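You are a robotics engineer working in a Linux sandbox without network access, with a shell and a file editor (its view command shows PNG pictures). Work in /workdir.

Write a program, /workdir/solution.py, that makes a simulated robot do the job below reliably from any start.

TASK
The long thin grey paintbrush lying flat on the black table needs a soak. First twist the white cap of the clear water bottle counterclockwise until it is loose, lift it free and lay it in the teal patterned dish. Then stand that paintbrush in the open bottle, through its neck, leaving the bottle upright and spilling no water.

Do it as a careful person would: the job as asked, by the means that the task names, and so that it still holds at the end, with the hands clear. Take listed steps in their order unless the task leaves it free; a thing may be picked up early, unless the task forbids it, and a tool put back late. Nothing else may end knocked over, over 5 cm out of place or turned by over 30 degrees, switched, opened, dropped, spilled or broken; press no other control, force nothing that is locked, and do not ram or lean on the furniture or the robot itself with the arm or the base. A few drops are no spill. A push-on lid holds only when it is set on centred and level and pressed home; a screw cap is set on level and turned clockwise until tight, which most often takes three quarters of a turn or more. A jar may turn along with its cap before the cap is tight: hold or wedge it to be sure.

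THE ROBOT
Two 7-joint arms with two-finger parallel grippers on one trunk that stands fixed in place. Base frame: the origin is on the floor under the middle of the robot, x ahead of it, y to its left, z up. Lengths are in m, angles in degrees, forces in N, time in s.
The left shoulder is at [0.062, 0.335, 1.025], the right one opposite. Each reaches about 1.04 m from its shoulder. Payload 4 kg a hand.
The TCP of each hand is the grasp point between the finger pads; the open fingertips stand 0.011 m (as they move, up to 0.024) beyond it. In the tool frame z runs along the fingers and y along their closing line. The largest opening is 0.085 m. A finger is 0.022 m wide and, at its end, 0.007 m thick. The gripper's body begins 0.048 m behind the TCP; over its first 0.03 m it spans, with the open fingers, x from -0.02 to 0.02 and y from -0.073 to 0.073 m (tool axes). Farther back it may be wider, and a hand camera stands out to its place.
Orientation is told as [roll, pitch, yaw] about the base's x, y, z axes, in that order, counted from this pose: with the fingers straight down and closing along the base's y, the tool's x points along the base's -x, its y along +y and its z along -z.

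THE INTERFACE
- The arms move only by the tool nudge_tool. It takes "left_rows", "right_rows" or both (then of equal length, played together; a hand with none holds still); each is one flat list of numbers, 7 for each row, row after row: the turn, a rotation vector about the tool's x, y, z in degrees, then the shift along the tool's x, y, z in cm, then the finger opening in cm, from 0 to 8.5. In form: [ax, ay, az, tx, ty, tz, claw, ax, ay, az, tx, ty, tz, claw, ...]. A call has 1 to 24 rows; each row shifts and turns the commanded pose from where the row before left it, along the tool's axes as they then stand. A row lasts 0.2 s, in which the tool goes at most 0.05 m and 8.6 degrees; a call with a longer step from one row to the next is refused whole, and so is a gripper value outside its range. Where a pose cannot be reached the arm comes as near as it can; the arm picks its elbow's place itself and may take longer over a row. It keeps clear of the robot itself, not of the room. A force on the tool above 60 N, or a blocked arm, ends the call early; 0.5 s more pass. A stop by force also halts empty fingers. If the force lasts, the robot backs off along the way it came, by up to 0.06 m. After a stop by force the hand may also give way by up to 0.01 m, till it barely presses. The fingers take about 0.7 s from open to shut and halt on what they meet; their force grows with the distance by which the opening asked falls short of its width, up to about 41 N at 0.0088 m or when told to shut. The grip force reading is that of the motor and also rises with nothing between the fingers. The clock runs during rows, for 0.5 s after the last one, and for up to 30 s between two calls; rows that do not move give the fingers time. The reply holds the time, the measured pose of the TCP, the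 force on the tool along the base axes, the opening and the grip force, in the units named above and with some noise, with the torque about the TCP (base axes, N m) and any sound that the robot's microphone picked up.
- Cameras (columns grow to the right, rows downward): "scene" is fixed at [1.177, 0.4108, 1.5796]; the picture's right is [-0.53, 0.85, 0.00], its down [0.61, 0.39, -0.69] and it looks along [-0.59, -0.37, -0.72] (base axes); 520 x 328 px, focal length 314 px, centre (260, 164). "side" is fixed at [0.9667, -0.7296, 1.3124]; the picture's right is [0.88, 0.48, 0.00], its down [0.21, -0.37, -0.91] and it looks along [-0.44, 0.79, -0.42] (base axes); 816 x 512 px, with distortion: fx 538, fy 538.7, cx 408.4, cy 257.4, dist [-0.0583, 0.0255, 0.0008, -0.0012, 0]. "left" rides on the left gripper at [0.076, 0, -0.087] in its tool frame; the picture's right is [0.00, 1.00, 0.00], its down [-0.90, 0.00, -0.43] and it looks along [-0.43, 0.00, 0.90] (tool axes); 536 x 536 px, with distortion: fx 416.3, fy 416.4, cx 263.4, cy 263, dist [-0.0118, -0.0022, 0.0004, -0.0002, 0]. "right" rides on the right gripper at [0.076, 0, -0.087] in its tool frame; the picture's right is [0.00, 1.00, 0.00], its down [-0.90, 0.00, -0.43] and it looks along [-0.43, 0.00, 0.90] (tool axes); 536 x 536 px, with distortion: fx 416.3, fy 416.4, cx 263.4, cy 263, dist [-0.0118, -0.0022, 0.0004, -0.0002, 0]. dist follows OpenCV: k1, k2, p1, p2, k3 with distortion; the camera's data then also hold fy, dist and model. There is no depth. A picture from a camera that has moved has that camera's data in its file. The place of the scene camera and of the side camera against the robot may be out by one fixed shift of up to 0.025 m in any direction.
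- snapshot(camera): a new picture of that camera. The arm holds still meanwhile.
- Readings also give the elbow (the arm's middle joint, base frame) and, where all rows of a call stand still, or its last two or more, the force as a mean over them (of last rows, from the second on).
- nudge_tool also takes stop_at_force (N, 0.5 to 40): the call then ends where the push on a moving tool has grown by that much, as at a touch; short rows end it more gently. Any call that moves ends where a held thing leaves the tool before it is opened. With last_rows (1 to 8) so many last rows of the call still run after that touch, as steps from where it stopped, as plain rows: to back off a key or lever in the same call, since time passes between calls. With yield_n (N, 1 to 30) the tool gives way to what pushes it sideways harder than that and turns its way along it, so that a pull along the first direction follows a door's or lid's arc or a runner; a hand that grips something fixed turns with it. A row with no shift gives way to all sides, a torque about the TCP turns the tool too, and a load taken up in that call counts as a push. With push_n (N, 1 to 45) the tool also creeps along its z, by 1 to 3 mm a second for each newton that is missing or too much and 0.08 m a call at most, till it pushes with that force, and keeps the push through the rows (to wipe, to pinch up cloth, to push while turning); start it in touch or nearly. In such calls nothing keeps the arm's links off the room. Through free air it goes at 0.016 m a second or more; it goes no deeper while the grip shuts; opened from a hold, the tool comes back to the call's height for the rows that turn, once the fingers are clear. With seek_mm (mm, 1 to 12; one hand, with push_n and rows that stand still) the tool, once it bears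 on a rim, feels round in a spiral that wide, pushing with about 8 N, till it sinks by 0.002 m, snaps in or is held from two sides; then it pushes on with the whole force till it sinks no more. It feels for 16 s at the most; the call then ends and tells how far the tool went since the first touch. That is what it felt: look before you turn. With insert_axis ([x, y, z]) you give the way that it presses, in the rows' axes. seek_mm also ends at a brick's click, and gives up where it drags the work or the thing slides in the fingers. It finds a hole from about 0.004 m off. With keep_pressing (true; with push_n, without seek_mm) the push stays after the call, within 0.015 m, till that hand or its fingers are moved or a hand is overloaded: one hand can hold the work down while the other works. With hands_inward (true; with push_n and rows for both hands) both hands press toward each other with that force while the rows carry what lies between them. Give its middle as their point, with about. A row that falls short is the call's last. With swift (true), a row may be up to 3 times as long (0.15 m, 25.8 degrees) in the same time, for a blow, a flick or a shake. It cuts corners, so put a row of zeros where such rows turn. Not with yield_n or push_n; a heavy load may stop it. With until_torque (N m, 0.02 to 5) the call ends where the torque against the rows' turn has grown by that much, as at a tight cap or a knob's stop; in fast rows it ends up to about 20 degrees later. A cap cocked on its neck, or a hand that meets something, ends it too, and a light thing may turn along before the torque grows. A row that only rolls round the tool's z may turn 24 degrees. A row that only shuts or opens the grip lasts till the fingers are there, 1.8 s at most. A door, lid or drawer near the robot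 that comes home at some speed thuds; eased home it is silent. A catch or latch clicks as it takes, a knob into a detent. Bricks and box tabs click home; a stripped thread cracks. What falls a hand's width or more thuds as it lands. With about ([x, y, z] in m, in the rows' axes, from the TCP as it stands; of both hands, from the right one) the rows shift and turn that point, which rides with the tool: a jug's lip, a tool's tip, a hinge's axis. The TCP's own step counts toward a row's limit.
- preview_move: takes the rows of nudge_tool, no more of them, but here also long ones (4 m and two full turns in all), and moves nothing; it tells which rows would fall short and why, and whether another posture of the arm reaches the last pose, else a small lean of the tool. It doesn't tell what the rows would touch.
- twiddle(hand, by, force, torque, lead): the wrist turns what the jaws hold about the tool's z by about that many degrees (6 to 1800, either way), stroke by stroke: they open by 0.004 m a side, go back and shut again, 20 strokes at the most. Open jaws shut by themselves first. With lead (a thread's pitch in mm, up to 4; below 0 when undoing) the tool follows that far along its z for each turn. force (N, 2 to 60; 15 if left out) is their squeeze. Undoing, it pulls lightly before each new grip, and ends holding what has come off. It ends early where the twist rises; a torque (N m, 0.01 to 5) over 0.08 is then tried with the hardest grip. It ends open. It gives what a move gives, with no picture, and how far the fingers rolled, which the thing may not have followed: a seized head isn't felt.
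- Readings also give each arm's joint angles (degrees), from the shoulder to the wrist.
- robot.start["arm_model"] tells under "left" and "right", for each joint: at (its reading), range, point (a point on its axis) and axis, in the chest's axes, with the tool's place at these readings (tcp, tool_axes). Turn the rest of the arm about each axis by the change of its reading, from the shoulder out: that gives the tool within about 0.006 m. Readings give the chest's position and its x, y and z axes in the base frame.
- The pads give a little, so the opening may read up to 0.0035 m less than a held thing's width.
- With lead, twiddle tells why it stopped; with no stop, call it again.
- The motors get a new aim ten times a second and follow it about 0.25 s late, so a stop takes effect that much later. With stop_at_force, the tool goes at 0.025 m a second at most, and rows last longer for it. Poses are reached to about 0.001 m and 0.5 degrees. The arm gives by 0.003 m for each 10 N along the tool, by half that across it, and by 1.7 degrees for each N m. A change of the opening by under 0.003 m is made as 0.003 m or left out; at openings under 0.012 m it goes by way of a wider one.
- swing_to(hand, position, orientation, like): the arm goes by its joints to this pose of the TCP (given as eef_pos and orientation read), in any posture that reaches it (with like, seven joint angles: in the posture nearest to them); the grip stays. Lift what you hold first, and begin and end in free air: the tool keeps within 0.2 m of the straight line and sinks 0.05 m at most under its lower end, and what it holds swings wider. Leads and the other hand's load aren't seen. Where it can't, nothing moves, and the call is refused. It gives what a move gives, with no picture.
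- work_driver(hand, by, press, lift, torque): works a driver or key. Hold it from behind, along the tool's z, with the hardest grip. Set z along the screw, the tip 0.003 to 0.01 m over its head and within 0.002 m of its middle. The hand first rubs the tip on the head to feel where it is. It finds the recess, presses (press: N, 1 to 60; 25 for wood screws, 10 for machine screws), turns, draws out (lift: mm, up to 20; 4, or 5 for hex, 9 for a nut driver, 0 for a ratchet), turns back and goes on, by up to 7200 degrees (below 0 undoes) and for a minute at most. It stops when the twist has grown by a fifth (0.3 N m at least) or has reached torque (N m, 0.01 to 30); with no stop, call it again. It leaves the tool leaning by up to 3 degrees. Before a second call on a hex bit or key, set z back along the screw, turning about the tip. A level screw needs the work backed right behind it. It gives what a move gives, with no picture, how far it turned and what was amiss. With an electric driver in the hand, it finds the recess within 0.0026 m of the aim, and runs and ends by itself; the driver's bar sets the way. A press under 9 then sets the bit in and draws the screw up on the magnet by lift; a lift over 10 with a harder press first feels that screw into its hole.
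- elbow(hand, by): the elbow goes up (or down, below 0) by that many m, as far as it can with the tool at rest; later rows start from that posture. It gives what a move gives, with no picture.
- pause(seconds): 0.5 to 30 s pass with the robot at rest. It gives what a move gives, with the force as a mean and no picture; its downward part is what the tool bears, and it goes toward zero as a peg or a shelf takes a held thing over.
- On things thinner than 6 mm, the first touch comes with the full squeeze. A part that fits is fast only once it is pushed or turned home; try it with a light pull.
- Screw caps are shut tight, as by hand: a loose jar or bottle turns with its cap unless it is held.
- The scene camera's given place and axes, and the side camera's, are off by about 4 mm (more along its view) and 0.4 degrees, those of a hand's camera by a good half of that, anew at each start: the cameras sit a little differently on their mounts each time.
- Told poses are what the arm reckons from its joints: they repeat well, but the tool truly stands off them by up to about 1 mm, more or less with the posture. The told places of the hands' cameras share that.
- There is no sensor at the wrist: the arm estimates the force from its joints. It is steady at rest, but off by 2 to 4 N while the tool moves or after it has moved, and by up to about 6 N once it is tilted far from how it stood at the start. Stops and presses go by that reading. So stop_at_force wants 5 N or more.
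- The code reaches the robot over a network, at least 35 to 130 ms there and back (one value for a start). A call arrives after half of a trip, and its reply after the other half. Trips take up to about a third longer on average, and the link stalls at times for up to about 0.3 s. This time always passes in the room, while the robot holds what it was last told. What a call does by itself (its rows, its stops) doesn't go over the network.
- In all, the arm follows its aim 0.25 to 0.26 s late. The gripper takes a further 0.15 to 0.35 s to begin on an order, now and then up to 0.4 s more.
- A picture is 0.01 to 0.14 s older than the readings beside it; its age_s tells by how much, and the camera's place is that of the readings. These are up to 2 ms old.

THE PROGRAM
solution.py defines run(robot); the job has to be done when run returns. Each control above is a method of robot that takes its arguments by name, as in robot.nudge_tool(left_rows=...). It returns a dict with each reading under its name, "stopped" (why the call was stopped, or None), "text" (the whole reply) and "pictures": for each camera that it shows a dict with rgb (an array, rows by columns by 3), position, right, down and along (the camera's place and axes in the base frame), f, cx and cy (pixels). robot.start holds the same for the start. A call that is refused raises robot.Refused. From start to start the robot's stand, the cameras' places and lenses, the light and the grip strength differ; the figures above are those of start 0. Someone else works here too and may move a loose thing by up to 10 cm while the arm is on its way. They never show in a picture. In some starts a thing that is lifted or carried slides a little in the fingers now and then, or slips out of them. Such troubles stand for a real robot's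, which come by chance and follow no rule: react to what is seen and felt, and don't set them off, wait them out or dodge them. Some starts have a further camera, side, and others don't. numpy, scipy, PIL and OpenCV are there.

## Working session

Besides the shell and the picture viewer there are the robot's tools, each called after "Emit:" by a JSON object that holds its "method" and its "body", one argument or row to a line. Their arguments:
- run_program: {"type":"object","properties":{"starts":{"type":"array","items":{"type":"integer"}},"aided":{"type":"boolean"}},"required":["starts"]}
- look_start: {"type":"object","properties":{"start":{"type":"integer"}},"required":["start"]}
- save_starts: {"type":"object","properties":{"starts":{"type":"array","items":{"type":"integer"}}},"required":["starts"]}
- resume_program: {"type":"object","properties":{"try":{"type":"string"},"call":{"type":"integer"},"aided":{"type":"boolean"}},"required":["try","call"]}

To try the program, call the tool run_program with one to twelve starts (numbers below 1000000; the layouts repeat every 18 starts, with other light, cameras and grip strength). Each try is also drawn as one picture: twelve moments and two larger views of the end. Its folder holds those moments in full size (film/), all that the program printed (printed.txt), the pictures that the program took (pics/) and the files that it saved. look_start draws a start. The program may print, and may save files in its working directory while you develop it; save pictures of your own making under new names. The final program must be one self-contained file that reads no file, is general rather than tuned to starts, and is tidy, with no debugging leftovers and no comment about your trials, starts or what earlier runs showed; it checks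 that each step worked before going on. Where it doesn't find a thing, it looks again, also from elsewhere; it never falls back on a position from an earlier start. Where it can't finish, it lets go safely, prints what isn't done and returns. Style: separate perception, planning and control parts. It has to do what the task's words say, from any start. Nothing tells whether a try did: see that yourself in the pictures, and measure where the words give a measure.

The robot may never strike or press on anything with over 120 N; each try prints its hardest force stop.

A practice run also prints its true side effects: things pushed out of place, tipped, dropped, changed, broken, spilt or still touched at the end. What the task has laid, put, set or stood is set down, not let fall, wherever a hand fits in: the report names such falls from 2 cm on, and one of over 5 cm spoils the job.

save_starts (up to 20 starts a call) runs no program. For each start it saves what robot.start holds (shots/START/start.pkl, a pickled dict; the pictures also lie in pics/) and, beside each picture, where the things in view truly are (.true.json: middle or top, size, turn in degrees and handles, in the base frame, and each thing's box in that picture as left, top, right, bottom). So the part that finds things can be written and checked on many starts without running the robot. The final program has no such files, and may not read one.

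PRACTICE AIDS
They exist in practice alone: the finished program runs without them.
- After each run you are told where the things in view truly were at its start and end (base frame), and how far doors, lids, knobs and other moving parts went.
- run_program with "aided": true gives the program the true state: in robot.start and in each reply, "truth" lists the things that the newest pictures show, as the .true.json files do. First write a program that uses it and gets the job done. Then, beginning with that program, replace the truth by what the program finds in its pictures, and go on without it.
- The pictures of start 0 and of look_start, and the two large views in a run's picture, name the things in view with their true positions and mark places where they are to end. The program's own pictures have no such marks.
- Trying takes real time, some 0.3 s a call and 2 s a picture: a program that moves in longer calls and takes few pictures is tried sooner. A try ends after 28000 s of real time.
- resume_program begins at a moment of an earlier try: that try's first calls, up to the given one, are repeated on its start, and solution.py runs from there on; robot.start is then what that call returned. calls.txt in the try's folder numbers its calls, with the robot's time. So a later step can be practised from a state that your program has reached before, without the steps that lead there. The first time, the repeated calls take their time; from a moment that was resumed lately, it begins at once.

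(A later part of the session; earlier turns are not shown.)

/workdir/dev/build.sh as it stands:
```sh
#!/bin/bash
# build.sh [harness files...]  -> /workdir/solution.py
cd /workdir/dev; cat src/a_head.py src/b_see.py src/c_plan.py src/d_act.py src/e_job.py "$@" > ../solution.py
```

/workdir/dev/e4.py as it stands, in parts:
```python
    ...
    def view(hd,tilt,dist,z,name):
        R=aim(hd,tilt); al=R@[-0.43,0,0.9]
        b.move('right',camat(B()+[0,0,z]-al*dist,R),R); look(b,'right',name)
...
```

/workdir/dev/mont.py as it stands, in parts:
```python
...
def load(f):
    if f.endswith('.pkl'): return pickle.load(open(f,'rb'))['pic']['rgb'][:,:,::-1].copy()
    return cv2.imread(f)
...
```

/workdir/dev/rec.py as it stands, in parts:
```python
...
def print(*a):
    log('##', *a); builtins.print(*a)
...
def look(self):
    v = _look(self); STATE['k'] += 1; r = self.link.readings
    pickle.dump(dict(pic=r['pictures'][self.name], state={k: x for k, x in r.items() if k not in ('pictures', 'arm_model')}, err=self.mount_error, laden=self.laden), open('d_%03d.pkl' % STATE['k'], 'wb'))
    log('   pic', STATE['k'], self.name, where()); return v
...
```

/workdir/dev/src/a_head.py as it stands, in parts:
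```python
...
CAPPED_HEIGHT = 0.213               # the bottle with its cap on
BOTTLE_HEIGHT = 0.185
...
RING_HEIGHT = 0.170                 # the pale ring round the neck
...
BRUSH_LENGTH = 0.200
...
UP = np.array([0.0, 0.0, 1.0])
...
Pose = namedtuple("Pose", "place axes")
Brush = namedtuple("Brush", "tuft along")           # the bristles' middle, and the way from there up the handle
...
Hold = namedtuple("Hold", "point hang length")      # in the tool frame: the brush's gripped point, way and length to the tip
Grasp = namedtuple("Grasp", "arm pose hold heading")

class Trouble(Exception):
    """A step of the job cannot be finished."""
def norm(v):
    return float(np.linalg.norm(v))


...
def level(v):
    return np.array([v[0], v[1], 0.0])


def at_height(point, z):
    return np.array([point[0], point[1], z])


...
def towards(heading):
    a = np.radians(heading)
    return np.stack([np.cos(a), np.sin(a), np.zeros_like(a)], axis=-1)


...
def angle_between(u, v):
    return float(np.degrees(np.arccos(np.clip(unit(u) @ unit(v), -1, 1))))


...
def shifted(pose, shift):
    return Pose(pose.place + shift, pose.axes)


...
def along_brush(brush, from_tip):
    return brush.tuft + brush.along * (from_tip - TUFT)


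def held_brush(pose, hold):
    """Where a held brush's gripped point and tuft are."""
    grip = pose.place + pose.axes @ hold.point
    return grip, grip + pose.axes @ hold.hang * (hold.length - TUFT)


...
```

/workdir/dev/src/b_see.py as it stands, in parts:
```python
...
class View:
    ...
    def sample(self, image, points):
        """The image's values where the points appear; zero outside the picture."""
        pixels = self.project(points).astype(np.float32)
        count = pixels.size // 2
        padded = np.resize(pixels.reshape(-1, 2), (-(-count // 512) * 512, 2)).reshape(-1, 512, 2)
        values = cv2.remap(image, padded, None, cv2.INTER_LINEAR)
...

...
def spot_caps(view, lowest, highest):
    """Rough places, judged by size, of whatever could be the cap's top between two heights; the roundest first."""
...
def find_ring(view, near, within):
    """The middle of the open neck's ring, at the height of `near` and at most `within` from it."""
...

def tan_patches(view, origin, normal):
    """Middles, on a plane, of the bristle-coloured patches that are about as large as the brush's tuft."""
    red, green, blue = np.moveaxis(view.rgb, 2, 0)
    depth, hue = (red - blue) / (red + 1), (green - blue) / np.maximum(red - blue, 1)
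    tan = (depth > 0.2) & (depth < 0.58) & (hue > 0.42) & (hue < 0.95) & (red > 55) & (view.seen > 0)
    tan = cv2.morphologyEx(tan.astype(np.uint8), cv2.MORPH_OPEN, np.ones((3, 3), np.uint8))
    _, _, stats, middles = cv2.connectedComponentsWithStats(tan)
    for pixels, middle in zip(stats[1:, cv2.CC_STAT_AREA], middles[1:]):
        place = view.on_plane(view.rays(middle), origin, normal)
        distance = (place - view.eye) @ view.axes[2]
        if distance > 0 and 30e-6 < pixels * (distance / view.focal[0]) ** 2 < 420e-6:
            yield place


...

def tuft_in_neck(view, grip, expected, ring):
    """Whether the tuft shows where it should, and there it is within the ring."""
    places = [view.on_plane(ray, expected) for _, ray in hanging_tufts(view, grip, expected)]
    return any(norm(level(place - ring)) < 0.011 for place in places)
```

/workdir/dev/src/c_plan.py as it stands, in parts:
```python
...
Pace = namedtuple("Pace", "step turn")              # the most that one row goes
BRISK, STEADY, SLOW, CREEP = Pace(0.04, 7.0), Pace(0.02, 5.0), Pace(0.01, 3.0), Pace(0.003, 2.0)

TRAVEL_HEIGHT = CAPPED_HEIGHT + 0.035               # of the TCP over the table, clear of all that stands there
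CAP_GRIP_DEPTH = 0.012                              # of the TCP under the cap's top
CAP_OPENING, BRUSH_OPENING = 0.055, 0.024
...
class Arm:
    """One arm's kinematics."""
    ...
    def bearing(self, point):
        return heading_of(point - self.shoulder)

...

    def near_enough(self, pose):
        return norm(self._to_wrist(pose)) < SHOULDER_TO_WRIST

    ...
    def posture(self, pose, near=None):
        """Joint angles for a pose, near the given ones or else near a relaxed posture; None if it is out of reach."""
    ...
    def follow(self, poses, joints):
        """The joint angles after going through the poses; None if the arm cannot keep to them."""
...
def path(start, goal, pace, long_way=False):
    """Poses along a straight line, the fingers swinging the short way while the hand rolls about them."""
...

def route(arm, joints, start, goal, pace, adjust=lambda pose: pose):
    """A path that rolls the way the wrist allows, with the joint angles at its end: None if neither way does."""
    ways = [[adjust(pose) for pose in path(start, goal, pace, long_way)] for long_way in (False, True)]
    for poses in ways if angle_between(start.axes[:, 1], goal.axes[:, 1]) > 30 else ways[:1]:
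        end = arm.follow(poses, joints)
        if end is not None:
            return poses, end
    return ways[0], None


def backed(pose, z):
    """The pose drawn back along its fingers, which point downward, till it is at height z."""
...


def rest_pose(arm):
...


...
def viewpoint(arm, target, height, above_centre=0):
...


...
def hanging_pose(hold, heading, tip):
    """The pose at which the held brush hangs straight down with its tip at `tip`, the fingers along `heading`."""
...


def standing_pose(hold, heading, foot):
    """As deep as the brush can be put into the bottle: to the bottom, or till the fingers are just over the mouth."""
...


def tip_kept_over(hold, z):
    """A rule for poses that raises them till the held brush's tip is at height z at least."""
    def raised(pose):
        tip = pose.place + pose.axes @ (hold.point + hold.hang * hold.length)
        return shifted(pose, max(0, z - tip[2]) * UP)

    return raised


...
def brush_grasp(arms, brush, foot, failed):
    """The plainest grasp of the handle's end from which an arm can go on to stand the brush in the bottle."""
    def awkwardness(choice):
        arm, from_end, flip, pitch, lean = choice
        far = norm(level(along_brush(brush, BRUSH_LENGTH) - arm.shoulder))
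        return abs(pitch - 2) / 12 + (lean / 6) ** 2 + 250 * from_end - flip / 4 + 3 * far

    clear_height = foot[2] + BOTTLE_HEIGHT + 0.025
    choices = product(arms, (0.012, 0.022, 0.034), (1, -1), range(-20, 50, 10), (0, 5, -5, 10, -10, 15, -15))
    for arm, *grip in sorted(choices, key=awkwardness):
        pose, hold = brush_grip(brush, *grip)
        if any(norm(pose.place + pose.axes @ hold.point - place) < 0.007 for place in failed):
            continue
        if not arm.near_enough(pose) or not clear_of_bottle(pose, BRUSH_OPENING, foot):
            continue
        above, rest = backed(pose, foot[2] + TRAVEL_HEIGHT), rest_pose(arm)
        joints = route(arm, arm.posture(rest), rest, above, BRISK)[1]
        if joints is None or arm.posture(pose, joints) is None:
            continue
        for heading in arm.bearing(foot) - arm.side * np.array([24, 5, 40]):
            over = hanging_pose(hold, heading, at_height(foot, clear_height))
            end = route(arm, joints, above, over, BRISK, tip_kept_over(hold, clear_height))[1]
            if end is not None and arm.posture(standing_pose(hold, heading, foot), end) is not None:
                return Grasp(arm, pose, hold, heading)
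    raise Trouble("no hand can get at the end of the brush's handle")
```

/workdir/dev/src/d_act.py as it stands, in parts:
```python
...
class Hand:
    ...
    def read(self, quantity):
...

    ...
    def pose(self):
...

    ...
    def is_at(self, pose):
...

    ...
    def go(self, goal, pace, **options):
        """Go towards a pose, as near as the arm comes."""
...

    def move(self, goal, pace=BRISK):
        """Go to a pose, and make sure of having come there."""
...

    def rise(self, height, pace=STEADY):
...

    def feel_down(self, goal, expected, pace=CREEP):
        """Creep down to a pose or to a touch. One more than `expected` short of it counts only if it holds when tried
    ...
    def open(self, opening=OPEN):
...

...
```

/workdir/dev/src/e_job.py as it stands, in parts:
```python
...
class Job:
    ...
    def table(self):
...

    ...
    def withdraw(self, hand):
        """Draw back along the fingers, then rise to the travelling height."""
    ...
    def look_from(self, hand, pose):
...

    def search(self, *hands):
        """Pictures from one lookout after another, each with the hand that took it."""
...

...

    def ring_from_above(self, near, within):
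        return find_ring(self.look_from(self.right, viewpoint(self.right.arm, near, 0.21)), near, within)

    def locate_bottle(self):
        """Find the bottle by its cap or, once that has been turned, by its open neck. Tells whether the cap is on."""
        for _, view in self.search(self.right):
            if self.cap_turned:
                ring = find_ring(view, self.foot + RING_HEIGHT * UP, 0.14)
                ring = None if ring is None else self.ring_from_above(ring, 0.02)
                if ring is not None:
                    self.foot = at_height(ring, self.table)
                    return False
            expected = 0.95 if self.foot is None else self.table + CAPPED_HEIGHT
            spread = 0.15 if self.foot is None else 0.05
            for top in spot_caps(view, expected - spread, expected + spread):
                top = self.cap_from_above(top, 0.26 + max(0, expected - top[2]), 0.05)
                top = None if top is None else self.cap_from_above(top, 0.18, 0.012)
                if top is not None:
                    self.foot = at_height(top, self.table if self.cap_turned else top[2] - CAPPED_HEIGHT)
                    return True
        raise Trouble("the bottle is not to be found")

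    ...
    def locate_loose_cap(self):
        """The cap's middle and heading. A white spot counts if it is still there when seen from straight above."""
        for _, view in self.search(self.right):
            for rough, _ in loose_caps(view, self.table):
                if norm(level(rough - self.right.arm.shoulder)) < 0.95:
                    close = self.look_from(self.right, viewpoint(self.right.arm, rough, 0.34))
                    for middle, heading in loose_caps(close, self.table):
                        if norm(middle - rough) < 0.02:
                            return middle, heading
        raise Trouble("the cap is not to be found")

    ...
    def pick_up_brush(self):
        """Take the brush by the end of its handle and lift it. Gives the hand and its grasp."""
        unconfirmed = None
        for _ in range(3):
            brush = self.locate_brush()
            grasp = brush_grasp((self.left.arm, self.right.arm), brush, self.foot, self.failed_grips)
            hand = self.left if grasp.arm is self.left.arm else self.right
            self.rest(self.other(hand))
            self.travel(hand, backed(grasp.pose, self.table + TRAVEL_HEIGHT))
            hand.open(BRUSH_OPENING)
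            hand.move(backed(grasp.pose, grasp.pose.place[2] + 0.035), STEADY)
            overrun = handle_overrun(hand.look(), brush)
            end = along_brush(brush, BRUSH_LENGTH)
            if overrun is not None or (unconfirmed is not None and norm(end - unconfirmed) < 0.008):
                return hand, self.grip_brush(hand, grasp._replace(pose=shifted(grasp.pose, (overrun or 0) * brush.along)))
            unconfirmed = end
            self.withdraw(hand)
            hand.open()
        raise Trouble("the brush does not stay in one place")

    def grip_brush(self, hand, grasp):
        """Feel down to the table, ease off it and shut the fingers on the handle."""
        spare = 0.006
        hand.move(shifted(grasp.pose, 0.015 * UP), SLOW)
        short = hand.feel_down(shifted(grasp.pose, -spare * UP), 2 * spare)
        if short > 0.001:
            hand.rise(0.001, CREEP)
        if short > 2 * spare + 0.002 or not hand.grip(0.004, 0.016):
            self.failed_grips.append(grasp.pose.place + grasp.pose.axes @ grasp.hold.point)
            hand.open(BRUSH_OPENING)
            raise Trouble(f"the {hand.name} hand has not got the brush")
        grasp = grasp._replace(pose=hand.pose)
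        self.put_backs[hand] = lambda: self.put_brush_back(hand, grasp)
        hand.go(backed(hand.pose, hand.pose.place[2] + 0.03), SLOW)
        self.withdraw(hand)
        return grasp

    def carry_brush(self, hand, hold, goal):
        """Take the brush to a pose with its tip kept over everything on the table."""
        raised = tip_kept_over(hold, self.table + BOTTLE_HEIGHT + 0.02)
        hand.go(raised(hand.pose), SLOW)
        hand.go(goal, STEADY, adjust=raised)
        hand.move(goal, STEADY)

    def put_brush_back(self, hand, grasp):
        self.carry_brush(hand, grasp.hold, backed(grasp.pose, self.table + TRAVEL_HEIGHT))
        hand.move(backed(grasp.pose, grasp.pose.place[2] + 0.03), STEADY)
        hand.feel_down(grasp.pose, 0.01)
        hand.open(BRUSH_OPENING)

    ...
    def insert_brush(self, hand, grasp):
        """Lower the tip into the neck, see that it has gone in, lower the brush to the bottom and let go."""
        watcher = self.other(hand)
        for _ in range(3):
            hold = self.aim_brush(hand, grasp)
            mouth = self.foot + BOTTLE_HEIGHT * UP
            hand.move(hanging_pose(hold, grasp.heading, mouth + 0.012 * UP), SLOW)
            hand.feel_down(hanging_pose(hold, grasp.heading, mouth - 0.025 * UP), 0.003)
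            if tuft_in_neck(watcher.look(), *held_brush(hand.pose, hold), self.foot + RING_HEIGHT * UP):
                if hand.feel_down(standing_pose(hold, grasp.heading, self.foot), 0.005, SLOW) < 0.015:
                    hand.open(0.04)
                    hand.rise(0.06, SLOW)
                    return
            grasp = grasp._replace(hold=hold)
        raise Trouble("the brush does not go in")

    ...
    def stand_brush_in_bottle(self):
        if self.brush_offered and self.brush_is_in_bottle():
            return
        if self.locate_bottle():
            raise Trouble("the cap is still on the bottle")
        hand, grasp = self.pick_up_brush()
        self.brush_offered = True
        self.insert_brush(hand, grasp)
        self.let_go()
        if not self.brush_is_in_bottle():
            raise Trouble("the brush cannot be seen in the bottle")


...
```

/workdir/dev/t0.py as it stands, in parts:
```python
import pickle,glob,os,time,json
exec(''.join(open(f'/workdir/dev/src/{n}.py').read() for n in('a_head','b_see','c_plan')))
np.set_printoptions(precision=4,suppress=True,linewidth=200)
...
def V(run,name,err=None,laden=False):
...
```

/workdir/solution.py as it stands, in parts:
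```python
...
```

View /tmp/show.png

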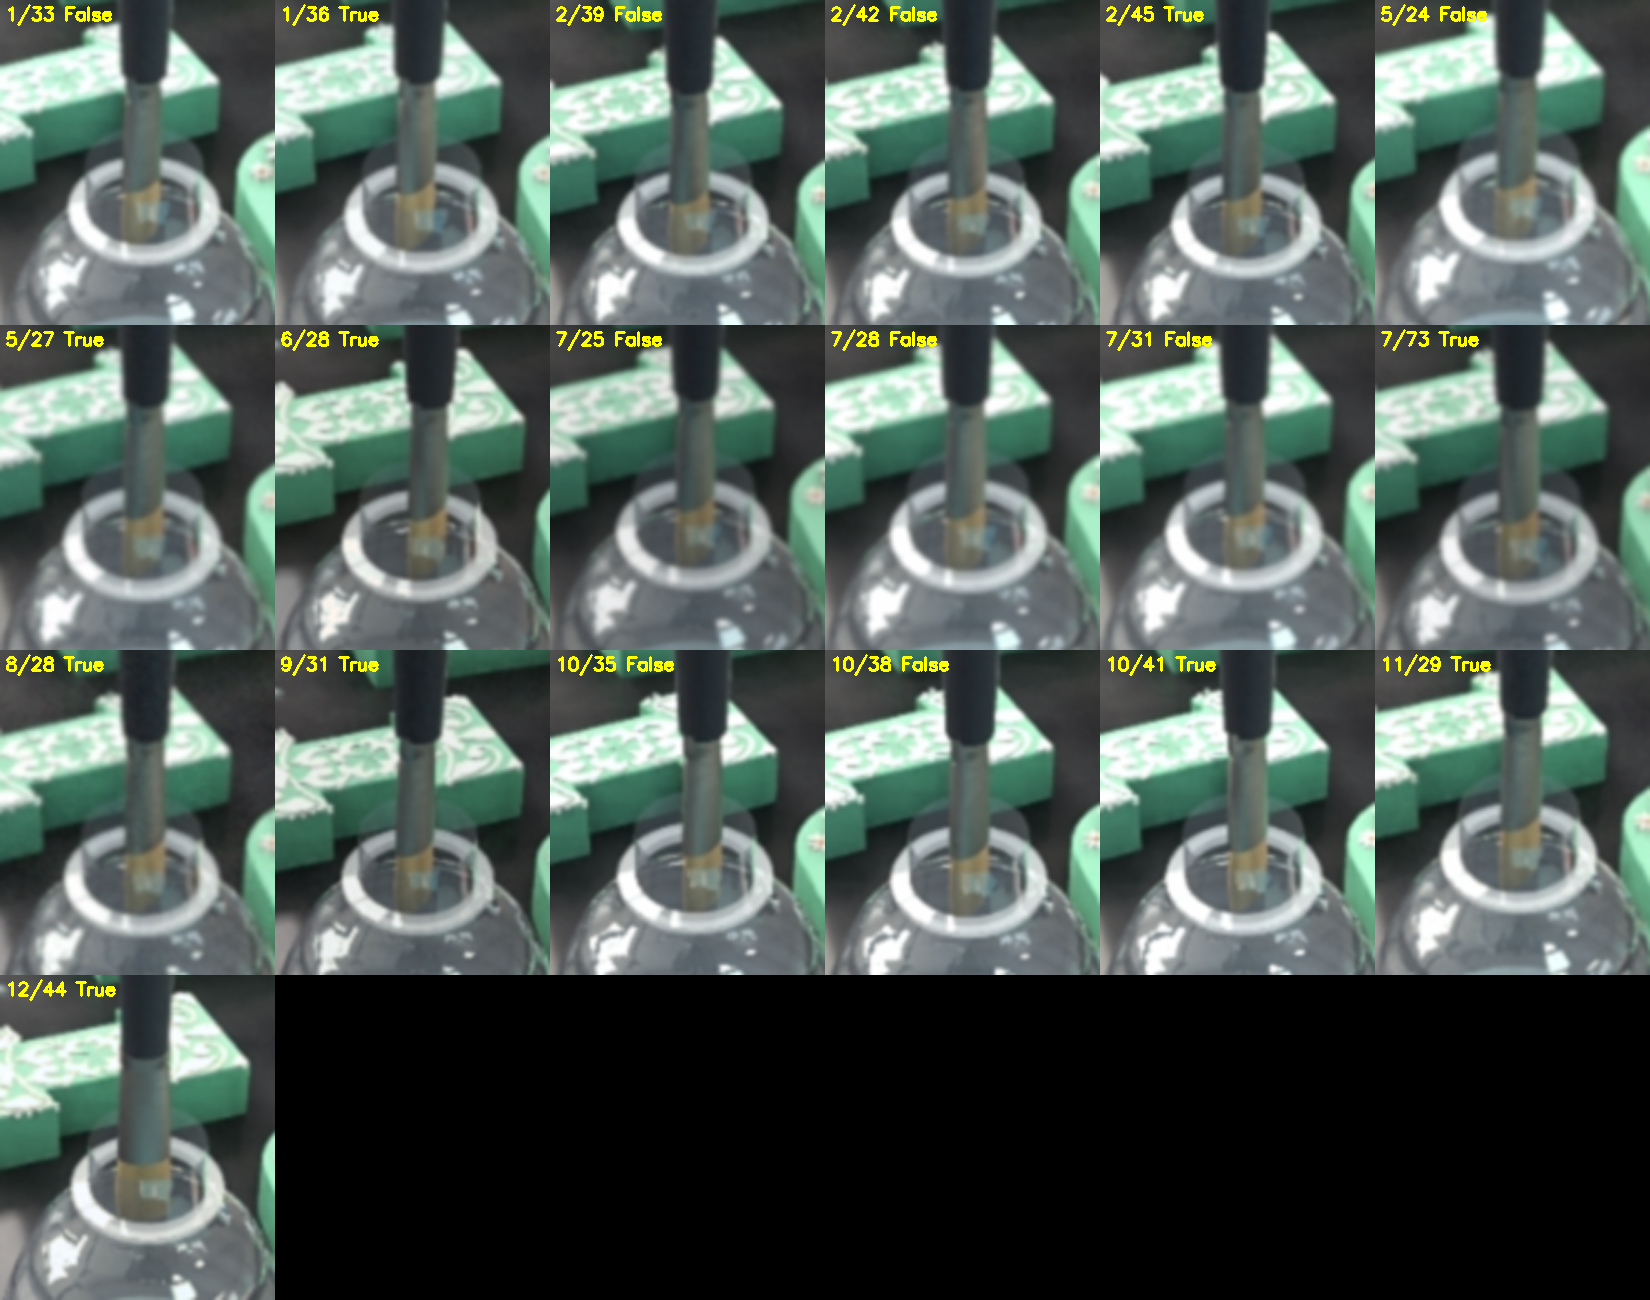

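```bash
cd /workdir; python3 - <<'EOF'
p='dev/src/b_see.py'; s=open(p).read()
s=s.replace('''def tan_patches(view, origin, normal):
    """Middles, on a plane, of the bristle-coloured patches that are about as large as the brush's tuft."""
    red, green, blue = np.moveaxis(view.rgb, 2, 0)
    depth, hue = (red - blue) / (red + 1), (green - blue) / np.maximum(red - blue, 1)
    tan = (depth > 0.2) & (depth < 0.58) & (hue > 0.42) & (hue < 0.95) & (red > 55) & (view.seen > 0)
    tan = cv2.morphologyEx(tan.astype(np.uint8), cv2.MORPH_OPEN, np.ones((3, 3), np.uint8))
    _, _, stats, middles = cv2.connectedComponentsWithStats(tan)
''','''def bristle_colour(view):
    red, green, blue = np.moveaxis(view.rgb, 2, 0)
    depth, hue = (red - blue) / (red + 1), (green - blue) / np.maximum(red - blue, 1)
    tan = (depth > 0.2) & (depth < 0.58) & (hue > 0.42) & (hue < 0.95) & (red > 55) & (view.seen > 0)
    return cv2.morphologyEx(tan.astype(np.uint8), cv2.MORPH_OPEN, np.ones((3, 3), np.uint8))


def tan_patches(view, origin, normal):
    """Middles, on a plane, of the bristle-coloured patches that are about as large as the brush's tuft."""
    _, _, stats, middles = cv2.connectedComponentsWithStats(bristle_colour(view))
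''')
i=s.index('def tuft_in_neck')
s=s[:i]+'''def tuft_in_neck(view, ring):
    """Whether the neck's ring is still in its place, and bristles show within it."""
    inside = ring + np.linspace(0.001, 0.011, 6)[:, None, None] * towards(np.arange(0, 360, 10.0))
    bristles = view.sample(bristle_colour(view).astype(np.float32), inside).mean()
    return bristles > 0.05 and find_ring(view, ring, 0.003) is not None
'''
open(p,'w').write(s)
EOF
cat > /tmp/z.py <<'EOF'
exec(open('/workdir/dev/t0.py').read())
B={0:(0.77,-0.09),1:(0.77,-0.14),2:(0.72,-0.14)}
def share(view,ring):
    inside = ring + np.linspace(0.001, 0.011, 6)[:, None, None] * towards(np.arange(0, 360, 10.0))
    return view.sample(bristle_colour(view).astype(np.float32), inside).mean()
for s in range(1,13):
    run=f'008_start{s}'
    L=open(f'/workdir/runs/{run}/log.txt').read().split('\n'); o=[]
    for i,l in enumerate(L):
        if 'tuft_in_neck' in l:
            n=int(L[i-1].split()[1]); ring=np.array([*B[s%3],0.9095])
            o.append('%.2f/%s (%.2f)'%(share(V(run,n),ring),tuft_in_neck(V(run,n),ring),share(V(run,n-1),ring)))
    print(s,*o)
EOF
python3 /tmp/z.py
```

```text
1 0.10/True (0.00) 0.24/True (0.00)
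2 0.05/False (0.00) 0.07/True (0.00) 0.09/True (0.00)
3
4
5 0.05/True (0.00) 0.19/True (0.00)
6 0.16/True (0.00)
7 0.10/True (0.00) 0.07/True (0.00) 0.09/True (0.00) 0.10/True (0.00) 0.12/True (0.00) 0.09/True (0.00) 0.06/True (0.00) 0.07/True (0.00) 0.13/True (0.00)
8 0.16/True (0.00)
9 0.12/True (0.00)
10 0.08/True (0.00) 0.11/True (0.00) 0.14/True (0.00)
11 0.14/True (0.00)
12 0.18/True (0.00)
```

```bash
cd /workdir; python3 - <<'EOF'
p='dev/src/b_see.py'; s=open(p).read()
s=s.replace('''def bristle_colour(view):
    red, green, blue = np.moveaxis(view.rgb, 2, 0)
    depth, hue = (red - blue) / (red + 1), (green - blue) / np.maximum(red - blue, 1)
    tan = (depth > 0.2) & (depth < 0.58) & (hue > 0.42) & (hue < 0.95) & (red > 55) & (view.seen > 0)
    return cv2.morphologyEx(tan.astype(np.uint8), cv2.MORPH_OPEN, np.ones((3, 3), np.uint8))


def tan_patches(view, origin, normal):
    """Middles, on a plane, of the bristle-coloured patches that are about as large as the brush's tuft."""
    _, _, stats, middles = cv2.connectedComponentsWithStats(bristle_colour(view))
''','''def tan_patches(view, origin, normal):
    """Middles, on a plane, of the bristle-coloured patches that are about as large as the brush's tuft."""
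    red, green, blue = np.moveaxis(view.rgb, 2, 0)
    depth, hue = (red - blue) / (red + 1), (green - blue) / np.maximum(red - blue, 1)
    tan = (depth > 0.2) & (depth < 0.58) & (hue > 0.42) & (hue < 0.95) & (red > 55) & (view.seen > 0)
    tan = cv2.morphologyEx(tan.astype(np.uint8), cv2.MORPH_OPEN, np.ones((3, 3), np.uint8))
    _, _, stats, middles = cv2.connectedComponentsWithStats(tan)
''')
i=s.index('def tuft_in_neck')
s=s[:i]+'''def tuft_in_neck(view, ring):
    """Whether the neck's ring is still in its place, and the bristles' warm colour shows within it."""
    inside = ring + np.linspace(0.001, 0.011, 6)[:, None, None] * towards(np.arange(0, 360, 10.0))
    red, _, blue = np.moveaxis(view.sample(view.rgb, inside), 2, 0)
    warmth = (red - blue) / (red + 10)
    return np.percentile(warmth, 90) > 0.06 and find_ring(view, ring, 0.003) is not None
'''
open(p,'w').write(s)
p='/tmp/z.py'; s=open(p).read()
s=s.replace("return view.sample(bristle_colour(view).astype(np.float32), inside).mean()","red, _, blue = np.moveaxis(view.sample(view.rgb, inside), 2, 0); return np.percentile((red - blue) / (red + 10),90)")
open(p,'w').write(s)
EOF
python3 /tmp/z.py
```

```text
1 0.18/True (-0.09) 0.25/True (-0.08)
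2 0.12/True (-0.11) 0.15/True (-0.10) 0.15/True (-0.09)
3
4
5 0.19/True (-0.09) 0.23/True (-0.08)
6 0.25/True (-0.06)
7 0.20/True (-0.09) 0.16/True (-0.08) 0.18/True (-0.09) 0.19/True (-0.09) 0.20/True (-0.08) 0.17/True (-0.09) 0.16/True (-0.09) 0.15/True (-0.08) 0.22/True (-0.09)
8 0.25/True (-0.09)
9 0.22/True (-0.08)
10 0.16/True (-0.09) 0.21/True (-0.09) 0.24/True (-0.08)
11 0.24/True (-0.09)
12 0.28/True (-0.05)
```

```bash
cd /workdir; python3 - <<'EOF'
def edit(p,*pairs):
    s=open(p).read()
    for a,b in pairs:
        assert s.count(a)==1,(s.count(a),a)
        s=s.replace(a,b)
    open(p,'w').write(s)
edit('dev/src/b_see.py',("np.percentile(warmth, 90) > 0.06","np.percentile(warmth, 90) > 0.04"))
edit('dev/src/a_head.py',('''Grasp = namedtuple("Grasp", "arm pose hold heading")''','''Grasp = namedtuple("Grasp", "arm pose hold heading spot")   # the brush is turned upright over the spot'''))
edit('dev/src/c_plan.py',
('''CAP_GRIP_DEPTH =''','''CARRY_HEIGHT = 0.055                                # of the brush over the table, clear of the flat things there
CAP_GRIP_DEPTH ='''),
('''    ways = [[adjust(pose) for pose in path(start, goal, pace, long_way)] for long_way in (False, True)]
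    for poses in ways if angle_between(start.axes[:, 1], goal.axes[:, 1]) > 30 else ways[:1]:
''','''    ways = [in_rows(start, [adjust(pose) for pose in path(start, goal, pace, long_way)]) for long_way in (False, True)]
    for poses in ways if angle_between(start.axes[:, 1], goal.axes[:, 1]) > 30 else ways[:1]:
'''),
('''def route(arm,''','''def in_rows(start, poses):
    """The poses, with more put between them wherever the step would be too long for one row."""
    return [pose for a, b in zip([start] + poses, poses) for pose in path(a, b, LONGEST_ROW)]


def route(arm,'''),
('''BRISK, STEADY, SLOW, CREEP =''','''LONGEST_ROW = Pace(0.045, 8.0)
BRISK, STEADY, SLOW, CREEP ='''),
('''def tip_kept_over(hold, z):
    """A rule for poses that raises them till the held brush's tip is at height z at least."""
    def raised(pose):
        tip = pose.place + pose.axes @ (hold.point + hold.hang * hold.length)
        return shifted(pose, max(0, z - tip[2]) * UP)

    return raised
''','''def kept_clear(hold, foot):
    """A rule for poses that raises them till the held brush clears what lies on the table and, near it, the bottle."""
    def raised(pose):
        brush = pose.place + (hold.point + np.outer(np.linspace(0, hold.length, 5), hold.hang)) @ pose.axes.T - foot
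        lowest = np.interp(np.linalg.norm(brush[:, :2], axis=1), [0.12, 0.27], [BOTTLE_HEIGHT + 0.02, CARRY_HEIGHT])
        return shifted(pose, max(0, np.max(lowest - brush[:, 2])) * UP)

    return raised


def brush_carry(grasp, foot, joints):
    """The way from the table to over the neck, or None if the arm cannot keep to it. The brush stays low, where a fall
    does least harm, while it is turned upright over the grasp's spot."""
    raised = kept_clear(grasp.hold, foot)
    poses = path(grasp.pose, backed(grasp.pose, raised(grasp.pose).place[2]), Pace(0.015, 3.0))
    upright = hanging_pose(grasp.hold, grasp.heading, grasp.spot)
    over = hanging_pose(grasp.hold, grasp.heading, foot + (BOTTLE_HEIGHT + 0.025) * UP)
    for goal in (Pose(at_height(upright.place, poses[-1].place[2]), upright.axes), over):
        leg, joints = route(grasp.arm, joints, poses[-1], goal, STEADY, raised)
        if joints is None:
            return None
        poses += leg
    return poses if grasp.arm.posture(standing_pose(grasp.hold, grasp.heading, foot), joints) is not None else None
'''),
('''    clear_height = foot[2] + BOTTLE_HEIGHT + 0.025
''','''    middle = along_brush(brush, BRUSH_LENGTH / 2)
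'''),
('''        if joints is None or arm.posture(pose, joints) is None:
            continue
        for heading in arm.bearing(foot) - arm.side * np.array([24, 5, 40]):
            over = hanging_pose(hold, heading, at_height(foot, clear_height))
            end = route(arm, joints, above, over, BRISK, tip_kept_over(hold, clear_height))[1]
            if end is not None and arm.posture(standing_pose(hold, heading, foot), end) is not None:
                return Grasp(arm, pose, hold, heading)
''','''        joints = None if joints is None else arm.posture(pose, joints)
        if joints is None:
            continue
        for spot, aside in product((middle, (middle + foot) / 2), (24, 5, 40)):
            grasp = Grasp(arm, pose, hold, arm.bearing(foot) - arm.side * aside, spot)
            if brush_carry(grasp, foot, joints) is not None:
                return grasp
'''))
EOF
cat > /tmp/z.py <<'EOF'
exec(open('/workdir/dev/t0.py').read())
st=pickle.load(open('/workdir/shots/0/start.pkl','rb')); arms=(Arm('left',st),Arm('right',st))
for B,c in (((0.77,-0.09),(0.74,0.37)),((0.77,-0.14),(0.74,0.32)),((0.72,-0.14),(0.69,0.32)),((0.77,-0.09),(0.80,0.40))):
    foot=np.array([*B,0.74]); brush=Brush(np.array([c[0]+0.09,c[1],0.7455]),np.array([-1.,0,0]))
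    t=time.time(); g=brush_grasp(arms,brush,foot,[]); t=time.time()-t
    rest=rest_pose(g.arm); j=route(g.arm,g.arm.posture(rest),rest,backed(g.pose,0.988),BRISK)[1]; j=g.arm.posture(g.pose,j)
    P=brush_carry(g,foot,j); print('%.2f'%t,g.arm.name,g.heading,g.spot,len(P),g.hold)
    if c==(0.74,0.37):
        for p in P[::3]+P[-1:]:
            j=g.arm.posture(p,j); print(p.place,held_brush(p,g.hold)[1],j.round())
EOF
python3 /tmp/z.py
```

```text
0.06 left -54.975655966899964 [0.74   0.37   0.7455] 60 Hold(point=array([0.    , 0.    , 0.0185]), hang=array([1., 0., 0.]), length=0.188)
[0.652  0.37   0.7764] [0.83   0.37   0.7579] [-1. 54.  5. 73. -5. 54.  8.]
[0.652  0.37   0.8135] [0.83  0.37  0.795] [-1. 51.  5. 71. -5. 58.  7.]
[0.6595 0.3715 0.8135] [0.8347 0.4071 0.8057] [ -6.  49.   3.  75. -13.  52.   4.]
[0.667  0.3729 0.8135] [0.8316 0.4426 0.8059] [-12.  49.  -0.  79. -22.  47.   2.]
[0.6745 0.3744 0.8135] [0.8228 0.4728 0.7951] [-19.  50.  -5.  81. -31.  45.   1.]
[0.682  0.3759 0.835 ] [0.8104 0.4943 0.7963] [-25.  50.  -9.  82. -39.  46.  -1.]
[0.6894 0.3773 0.8641] [0.7965 0.5046 0.798 ] [-30.  50. -12.  82. -47.  49.  -5.]
[0.6969 0.3788 0.897 ] [0.7827 0.5022 0.7998] [-35.  51. -14.  82. -54.  53. -10.]
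[0.7044 0.3803 0.9293] [0.7702 0.4871 0.8017] [-38.  52. -16.  81. -60.  58. -17.]
[0.7119 0.3817 0.9568] [0.7596 0.4604 0.8033] [-41.  55. -18.  80. -66.  63. -25.]
[0.7194 0.3832 0.9756] [0.7505 0.4249 0.8044] [-43.  58. -21.  78. -71.  67. -33.]
[0.7269 0.3847 0.9832] [0.7426 0.3841 0.805 ] [-44.  63. -23.  77. -75.  72. -40.]
[0.7318 0.3483 0.9954] [0.7424 0.3332 0.8174] [-42.  63. -25.  80. -79.  70. -40.]
[0.7354 0.2931 1.014 ] [0.746 0.278 0.836] [-39.  60. -28.  85. -84.  65. -37.]
[0.739  0.2379 1.0326] [0.7496 0.2228 0.8546] [-35.  57. -31.  89. -89.  60. -34.]
[0.7426 0.1827 1.0512] [0.7532 0.1676 0.8732] [-31.  55. -33.  91. -95.  55. -31.]
[0.7462 0.1275 1.0698] [0.7568 0.1124 0.8918] [ -27.   53.  -36.   92. -101.   50.  -29.]
[0.7498 0.0723 1.1055] [0.7604 0.0572 0.9275] [ -21.   50.  -38.   91. -106.   45.  -29.]
[0.7534 0.0171 1.133 ] [0.764 0.002 0.955] [ -16.   49.  -39.   88. -111.   39.  -28.]
[ 0.757  -0.0381  1.133 ] [ 0.7676 -0.0532  0.955 ] [  -9.   50.  -39.   85. -117.   36.  -23.]
[ 0.7594 -0.0749  1.138 ] [ 0.77 -0.09  0.96] [  -5.   51.  -39.   82. -121.   33.  -21.]
0.05 left -57.85781656378837 [0.74   0.32   0.7455] 60 Hold(point=array([0.    , 0.    , 0.0185]), hang=array([1., 0., 0.]), length=0.188)
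0.05 left -59.82493398461917 [0.69   0.32   0.7455] 60 Hold(point=array([0.    , 0.    , 0.0185]), hang=array([1., 0., 0.]), length=0.188)
0.05 left -54.975655966899964 [0.8    0.4    0.7455] 61 Hold(point=array([0.    , 0.    , 0.0185]), hang=array([1., 0., 0.]), length=0.188)
```

```bash
cd /workdir; cat > /tmp/ed.py <<'EOF'
def edit(p,*pairs):
    p='/workdir/dev/src/'+p+'.py'; s=open(p).read()
    for a,b in pairs:
        assert s.count(a)==1,(s.count(a),a)
        s=s.replace(a,b)
    open(p,'w').write(s)
EOF
python3 - <<'EOF'
exec(open('/tmp/ed.py').read())
edit('c_plan',("CARRY_HEIGHT = 0.055 ","CARRY_HEIGHT = 0.060 "),
('''    def near_enough(self, pose):''','''    def could_work_at(self, point):
        return norm(level(point - self.shoulder)) < 0.93

    def near_enough(self, pose):'''))
edit('e_job',
('''        for _, view in self.search(self.right):
            if self.cap_turned:
                ring = find_ring(view, self.foot + RING_HEIGHT * UP, 0.14)
                ring = None if ring is None else self.ring_from_above(ring, 0.02)
                if ring is not None:
                    self.foot = at_height(ring, self.table)
                    return False
            expected = 0.95 if self.foot is None else self.table + CAPPED_HEIGHT
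            spread = 0.15 if self.foot is None else 0.05
            for top in spot_caps(view, expected - spread, expected + spread):
''','''        if self.cap_turned and self.open_neck_near(self.foot + RING_HEIGHT * UP):
            return False
        for _, view in self.search(self.right):
            ring = find_ring(view, self.foot + RING_HEIGHT * UP, 0.14) if self.cap_turned else None
            if ring is not None and self.open_neck_near(ring):
                return False
            expected = 0.95 if self.foot is None else self.table + CAPPED_HEIGHT
            spread = 0.15 if self.foot is None else 0.05
            for top in filter(self.right.arm.could_work_at, spot_caps(view, expected - spread, expected + spread)):
'''),
('''    def ring_from_above(self, near, within):
        return find_ring(self.look_from(self.right, viewpoint(self.right.arm, near, 0.21)), near, within)
''','''    def open_neck_near(self, guess):
        """Look straight down for the neck's ring. Tells whether it is there, and then takes the bottle's place."""
        ring = find_ring(self.look_from(self.right, viewpoint(self.right.arm, guess, 0.21)), guess, 0.02)
        if ring is not None:
            self.foot = at_height(ring, self.table)
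        return ring is not None
'''),
("if norm(level(rough - self.right.arm.shoulder)) < 0.95:","if self.right.arm.could_work_at(rough):"),
('''        """Feel down to the table, ease off it and shut the fingers on the handle."""''','''        """Feel down to the table and shut the fingers on the handle. Gives the grasp as it came about."""'''),
('''        if short > 0.001:
            hand.rise(0.001, CREEP)
        if short > 2''','''        if short > 2'''),
('''        hand.go(backed(hand.pose, hand.pose.place[2] + 0.03), SLOW)
        self.withdraw(hand)
        return grasp
''','''        return grasp

    def lift_brush(self, hand, grasp):
        poses = brush_carry(grasp, self.foot, hand.read("joint angles"))
        if poses is None:
            self.failed_grips.append(held_brush(grasp.pose, grasp.hold)[0])
            raise Trouble(f"the {hand.name} hand cannot bring the brush to the bottle")
        hand.follow(poses)
'''),
("self.failed_grips.append(grasp.pose.place + grasp.pose.axes @ grasp.hold.point)","self.failed_grips.append(held_brush(grasp.pose, grasp.hold)[0])"),
('''        """Take the brush by the end of its handle and lift it. Gives''','''        """Take the brush by the end of its handle. Gives'''),
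('''        """Take the brush to a pose with its tip kept over everything on the table."""
        raised = tip_kept_over(hold, self.table + BOTTLE_HEIGHT + 0.02)
        hand.go(raised(hand.pose), SLOW)
        hand.go(goal, STEADY, adjust=raised)
        hand.move(goal, STEADY)
''','''        """Take the brush to a pose, or as near over it as keeps it clear of everything on the table."""
        raised = kept_clear(hold, self.foot)
        if not hand.is_at(raised(hand.pose)):
            hand.go(raised(hand.pose), SLOW)
        if not hand.is_at(raised(goal)):
            hand.go(goal, STEADY, adjust=raised)
        hand.move(raised(goal), STEADY)
'''),
('''        self.carry_brush(hand, grasp.hold, backed(grasp.pose, self.table + TRAVEL_HEIGHT))
        hand.move(backed(grasp.pose, grasp.pose.place[2] + 0.03), STEADY)
        hand.feel_down(grasp.pose, 0.01)
''','''        if not hand.is_at(grasp.pose):
            self.carry_brush(hand, grasp.hold, hanging_pose(grasp.hold, grasp.heading, grasp.spot))
            self.carry_brush(hand, grasp.hold, grasp.pose)
            hand.move(backed(grasp.pose, grasp.pose.place[2] + 0.03), STEADY)
            hand.feel_down(grasp.pose, 0.01)
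'''),
("tuft_in_neck(watcher.look(), *held_brush(hand.pose, hold), self.foot + RING_HEIGHT * UP)","tuft_in_neck(watcher.look(), self.foot + RING_HEIGHT * UP)"),
('''        self.brush_offered = True
        self.insert_brush''','''        self.brush_offered = True
        self.lift_brush(hand, grasp)
        self.insert_brush'''),
)
EOF
cd dev; ./build.sh rec.py; cd ..; python3 -c "import ast;ast.parse(open('solution.py').read())"; python3 -m pyflakes solution.py 2>/dev/null | head
```

```text
(no output)
```

Emit:
{"method": "run_program", "body": {
  "starts": [13,14,15,16,17,18,19,20,21,22,23,24]
}}

```text
start 13: the program ran to its end; ended at 249 s after 211 calls; force stops 0; side effects: none; picture: runs/013_start13/film.png
truly, at the start (base frame, m): water bottle middle [0.77, -0.14, 0.832], turned -90.0 degrees; grey paintbrush middle [0.74, 0.32, 0.746], turned 0.0 degrees
truly, at the end (base frame, m): water bottle middle [0.77, -0.14, 0.832], turned -90.0 degrees; grey paintbrush middle [0.74, 0.32, 0.746], turned 0.0 degrees; bottle cap middle [0.77, -0.142, 0.934], turned -90.0 degrees
Trouble: the bottle is not to be found.
Trouble: the bottle is not to be found.
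Trouble: the bottle is not to be found.
Trouble: the bottle is not to be found.
Trouble: the bottle is not to be found.
Trouble: the bottle is not to be found.
Trouble: the bottle is not to be found.
Not done: take the cap off and lay it in the dish; stand the brush in the bottle.

start 14: the program ran to its end; ended at 204 s after 110 calls; force stops 0; side effects: none; picture: runs/013_start14/film.png
truly, at the start (base frame, m): water bottle middle [0.72, -0.14, 0.832], turned -90.0 degrees; grey paintbrush middle [0.69, 0.32, 0.746], turned 0.0 degrees; bottle cap middle [0.72, -0.142, 0.934], turned -90.0 degrees
truly, at the end (base frame, m): water bottle middle [0.722, -0.139, 0.832], turned -90.0 degrees; grey paintbrush middle [0.721, -0.138, 0.844], turned -61.0 degrees; bottle cap middle [0.701, -0.359, 0.764], turned -108.0 degrees
Done: the cap lies in the dish and the brush stands in the bottle.

start 15: the program ran to its end; ended at 215 s after 110 calls; force stops 0; side effects: none; picture: runs/013_start15/film.png
truly, at the start (base frame, m): water bottle middle [0.77, -0.14, 0.832], turned -90.0 degrees; grey paintbrush middle [0.74, 0.32, 0.746], turned 0.0 degrees; bottle cap middle [0.77, -0.142, 0.934], turned -90.0 degrees
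truly, at the end (base frame, m): water bottle middle [0.77, -0.142, 0.832], turned -90.0 degrees; grey paintbrush middle [0.77, -0.139, 0.844], turned 118.0 degrees
Done: the cap lies in the dish and the brush stands in the bottle.

start 16: the program ran to its end; ended at 219 s after 110 calls; force stops 0; side effects: none; picture: runs/013_start16/film.png
truly, at the start (base frame, m): water bottle middle [0.72, -0.14, 0.832], turned -90.0 degrees; grey paintbrush middle [0.69, 0.32, 0.746], turned 0.0 degrees
truly, at the end (base frame, m): water bottle middle [0.721, -0.141, 0.832], turned -91.0 degrees; grey paintbrush middle [0.719, -0.143, 0.844], turned 101.0 degrees; bottle cap middle [0.708, -0.365, 0.764], turned -113.0 degrees
Done: the cap lies in the dish and the brush stands in the bottle.

start 17: the program ran to its end; ended at 213 s after 110 calls; force stops 0; side effects: none; picture: runs/013_start17/film.png
truly, at the start (base frame, m): water bottle middle [0.72, -0.14, 0.832], turned -90.0 degrees; grey paintbrush middle [0.69, 0.32, 0.746], turned 0.0 degrees; bottle cap middle [0.72, -0.142, 0.934], turned -90.0 degrees
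truly, at the end (base frame, m): water bottle middle [0.721, -0.14, 0.832], turned -90.0 degrees; grey paintbrush middle [0.723, -0.139, 0.844], turned 109.0 degrees; bottle cap middle [0.709, -0.362, 0.764], turned -110.0 degrees; patterned dish middle [0.702, -0.364, 0.75], turned 166.0 degrees
Done: the cap lies in the dish and the brush stands in the bottle.

start 18: the program ran to its end; ended at 217 s after 113 calls; force stops 0; side effects: none; picture: runs/013_start18/film.png
truly, at the start (base frame, m): water bottle middle [0.77, -0.09, 0.832], turned -90.0 degrees; grey paintbrush middle [0.74, 0.37, 0.746], turned 0.0 degrees
truly, at the end (base frame, m): water bottle middle [0.77, -0.092, 0.832], turned -89.0 degrees; grey paintbrush middle [0.772, -0.093, 0.844], turned 124.0 degrees
Done: the cap lies in the dish and the brush stands in the bottle.

start 19: the program ran to its end; ended at 215 s after 112 calls; force stops 0; side effects: none; picture: runs/013_start19/film.png
truly, at the start (base frame, m): water bottle middle [0.77, -0.14, 0.832], turned -90.0 degrees; grey paintbrush middle [0.74, 0.32, 0.746], turned 0.0 degrees
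truly, at the end (base frame, m): water bottle middle [0.771, -0.141, 0.832], turned -90.0 degrees; grey paintbrush middle [0.772, -0.143, 0.844], turned 123.0 degrees
Done: the cap lies in the dish and the brush stands in the bottle.

start 20: the program ran to its end; ended at 203 s after 110 calls; force stops 0; side effects: none; picture: runs/013_start20/film.png
truly, at the start (base frame, m): water bottle middle [0.72, -0.14, 0.832], turned -90.0 degrees; grey paintbrush middle [0.69, 0.32, 0.746], turned 0.0 degrees; bottle cap middle [0.72, -0.142, 0.934], turned -90.0 degrees
truly, at the end (base frame, m): water bottle middle [0.721, -0.14, 0.832], turned -90.0 degrees; grey paintbrush middle [0.719, -0.138, 0.844], turned -62.0 degrees; bottle cap middle [0.705, -0.36, 0.764], turned -108.0 degrees
Done: the cap lies in the dish and the brush stands in the bottle.

start 21: the program ran to its end; ended at 230 s after 124 calls; force stops 0; side effects: none; picture: runs/013_start21/film.png
truly, at the start (base frame, m): water bottle middle [0.77, -0.09, 0.832], turned -90.0 degrees; grey paintbrush middle [0.74, 0.37, 0.746], turned 0.0 degrees
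truly, at the end (base frame, m): water bottle middle [0.771, -0.09, 0.832], turned -89.0 degrees; grey paintbrush middle [0.768, -0.09, 0.844], turned -59.0 degrees
Done: the cap lies in the dish and the brush stands in the bottle.

start 22: the program ran to its end; ended at 462 s after 269 calls; force stops 0; side effects: none; picture: runs/013_start22/film.png
truly, at the start (base frame, m): water bottle middle [0.77, -0.14, 0.832], turned -90.0 degrees; grey paintbrush middle [0.74, 0.32, 0.746], turned 0.0 degrees
truly, at the end (base frame, m): water bottle middle [0.771, -0.14, 0.832], turned -89.0 degrees; grey paintbrush middle [0.772, 0.219, 0.746], turned 113.0 degrees
Trouble: what the left hand held has slipped out.
Trouble: what the left hand held has slipped out.
Trouble: what the left hand held has slipped out.
Trouble: the left hand did not get where it was sent.
Trouble: the left hand cannot bring the brush to the bottle.
Trouble: the left hand cannot bring the brush to the bottle.
Trouble: the left hand cannot bring the brush to the bottle.
Not done: stand the brush in the bottle.

start 23: the program ran to its end; ended at 210 s after 110 calls; force stops 0; side effects: none; picture: runs/013_start23/film.png
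truly, at the start (base frame, m): water bottle middle [0.72, -0.14, 0.832], turned -90.0 degrees; grey paintbrush middle [0.69, 0.32, 0.746], turned 0.0 degrees; bottle cap middle [0.72, -0.142, 0.934], turned -90.0 degrees
truly, at the end (base frame, m): water bottle middle [0.721, -0.14, 0.832], turned -90.0 degrees; grey paintbrush middle [0.723, -0.137, 0.844], turned -60.0 degrees; bottle cap middle [0.701, -0.363, 0.764], turned -114.0 degrees
Done: the cap lies in the dish and the brush stands in the bottle.

start 24: the program ran to its end; ended at 215 s after 112 calls; force stops 0; side effects: none; picture: runs/013_start24/film.png
truly, at the start (base frame, m): water bottle middle [0.77, -0.09, 0.832], turned -90.0 degrees; grey paintbrush middle [0.74, 0.37, 0.746], turned 0.0 degrees
truly, at the end (base frame, m): water bottle middle [0.771, -0.091, 0.832], turned -89.0 degrees; grey paintbrush middle [0.769, -0.088, 0.844], turned -57.0 degrees
Done: the cap lies in the dish and the brush stands in the bottle.
```

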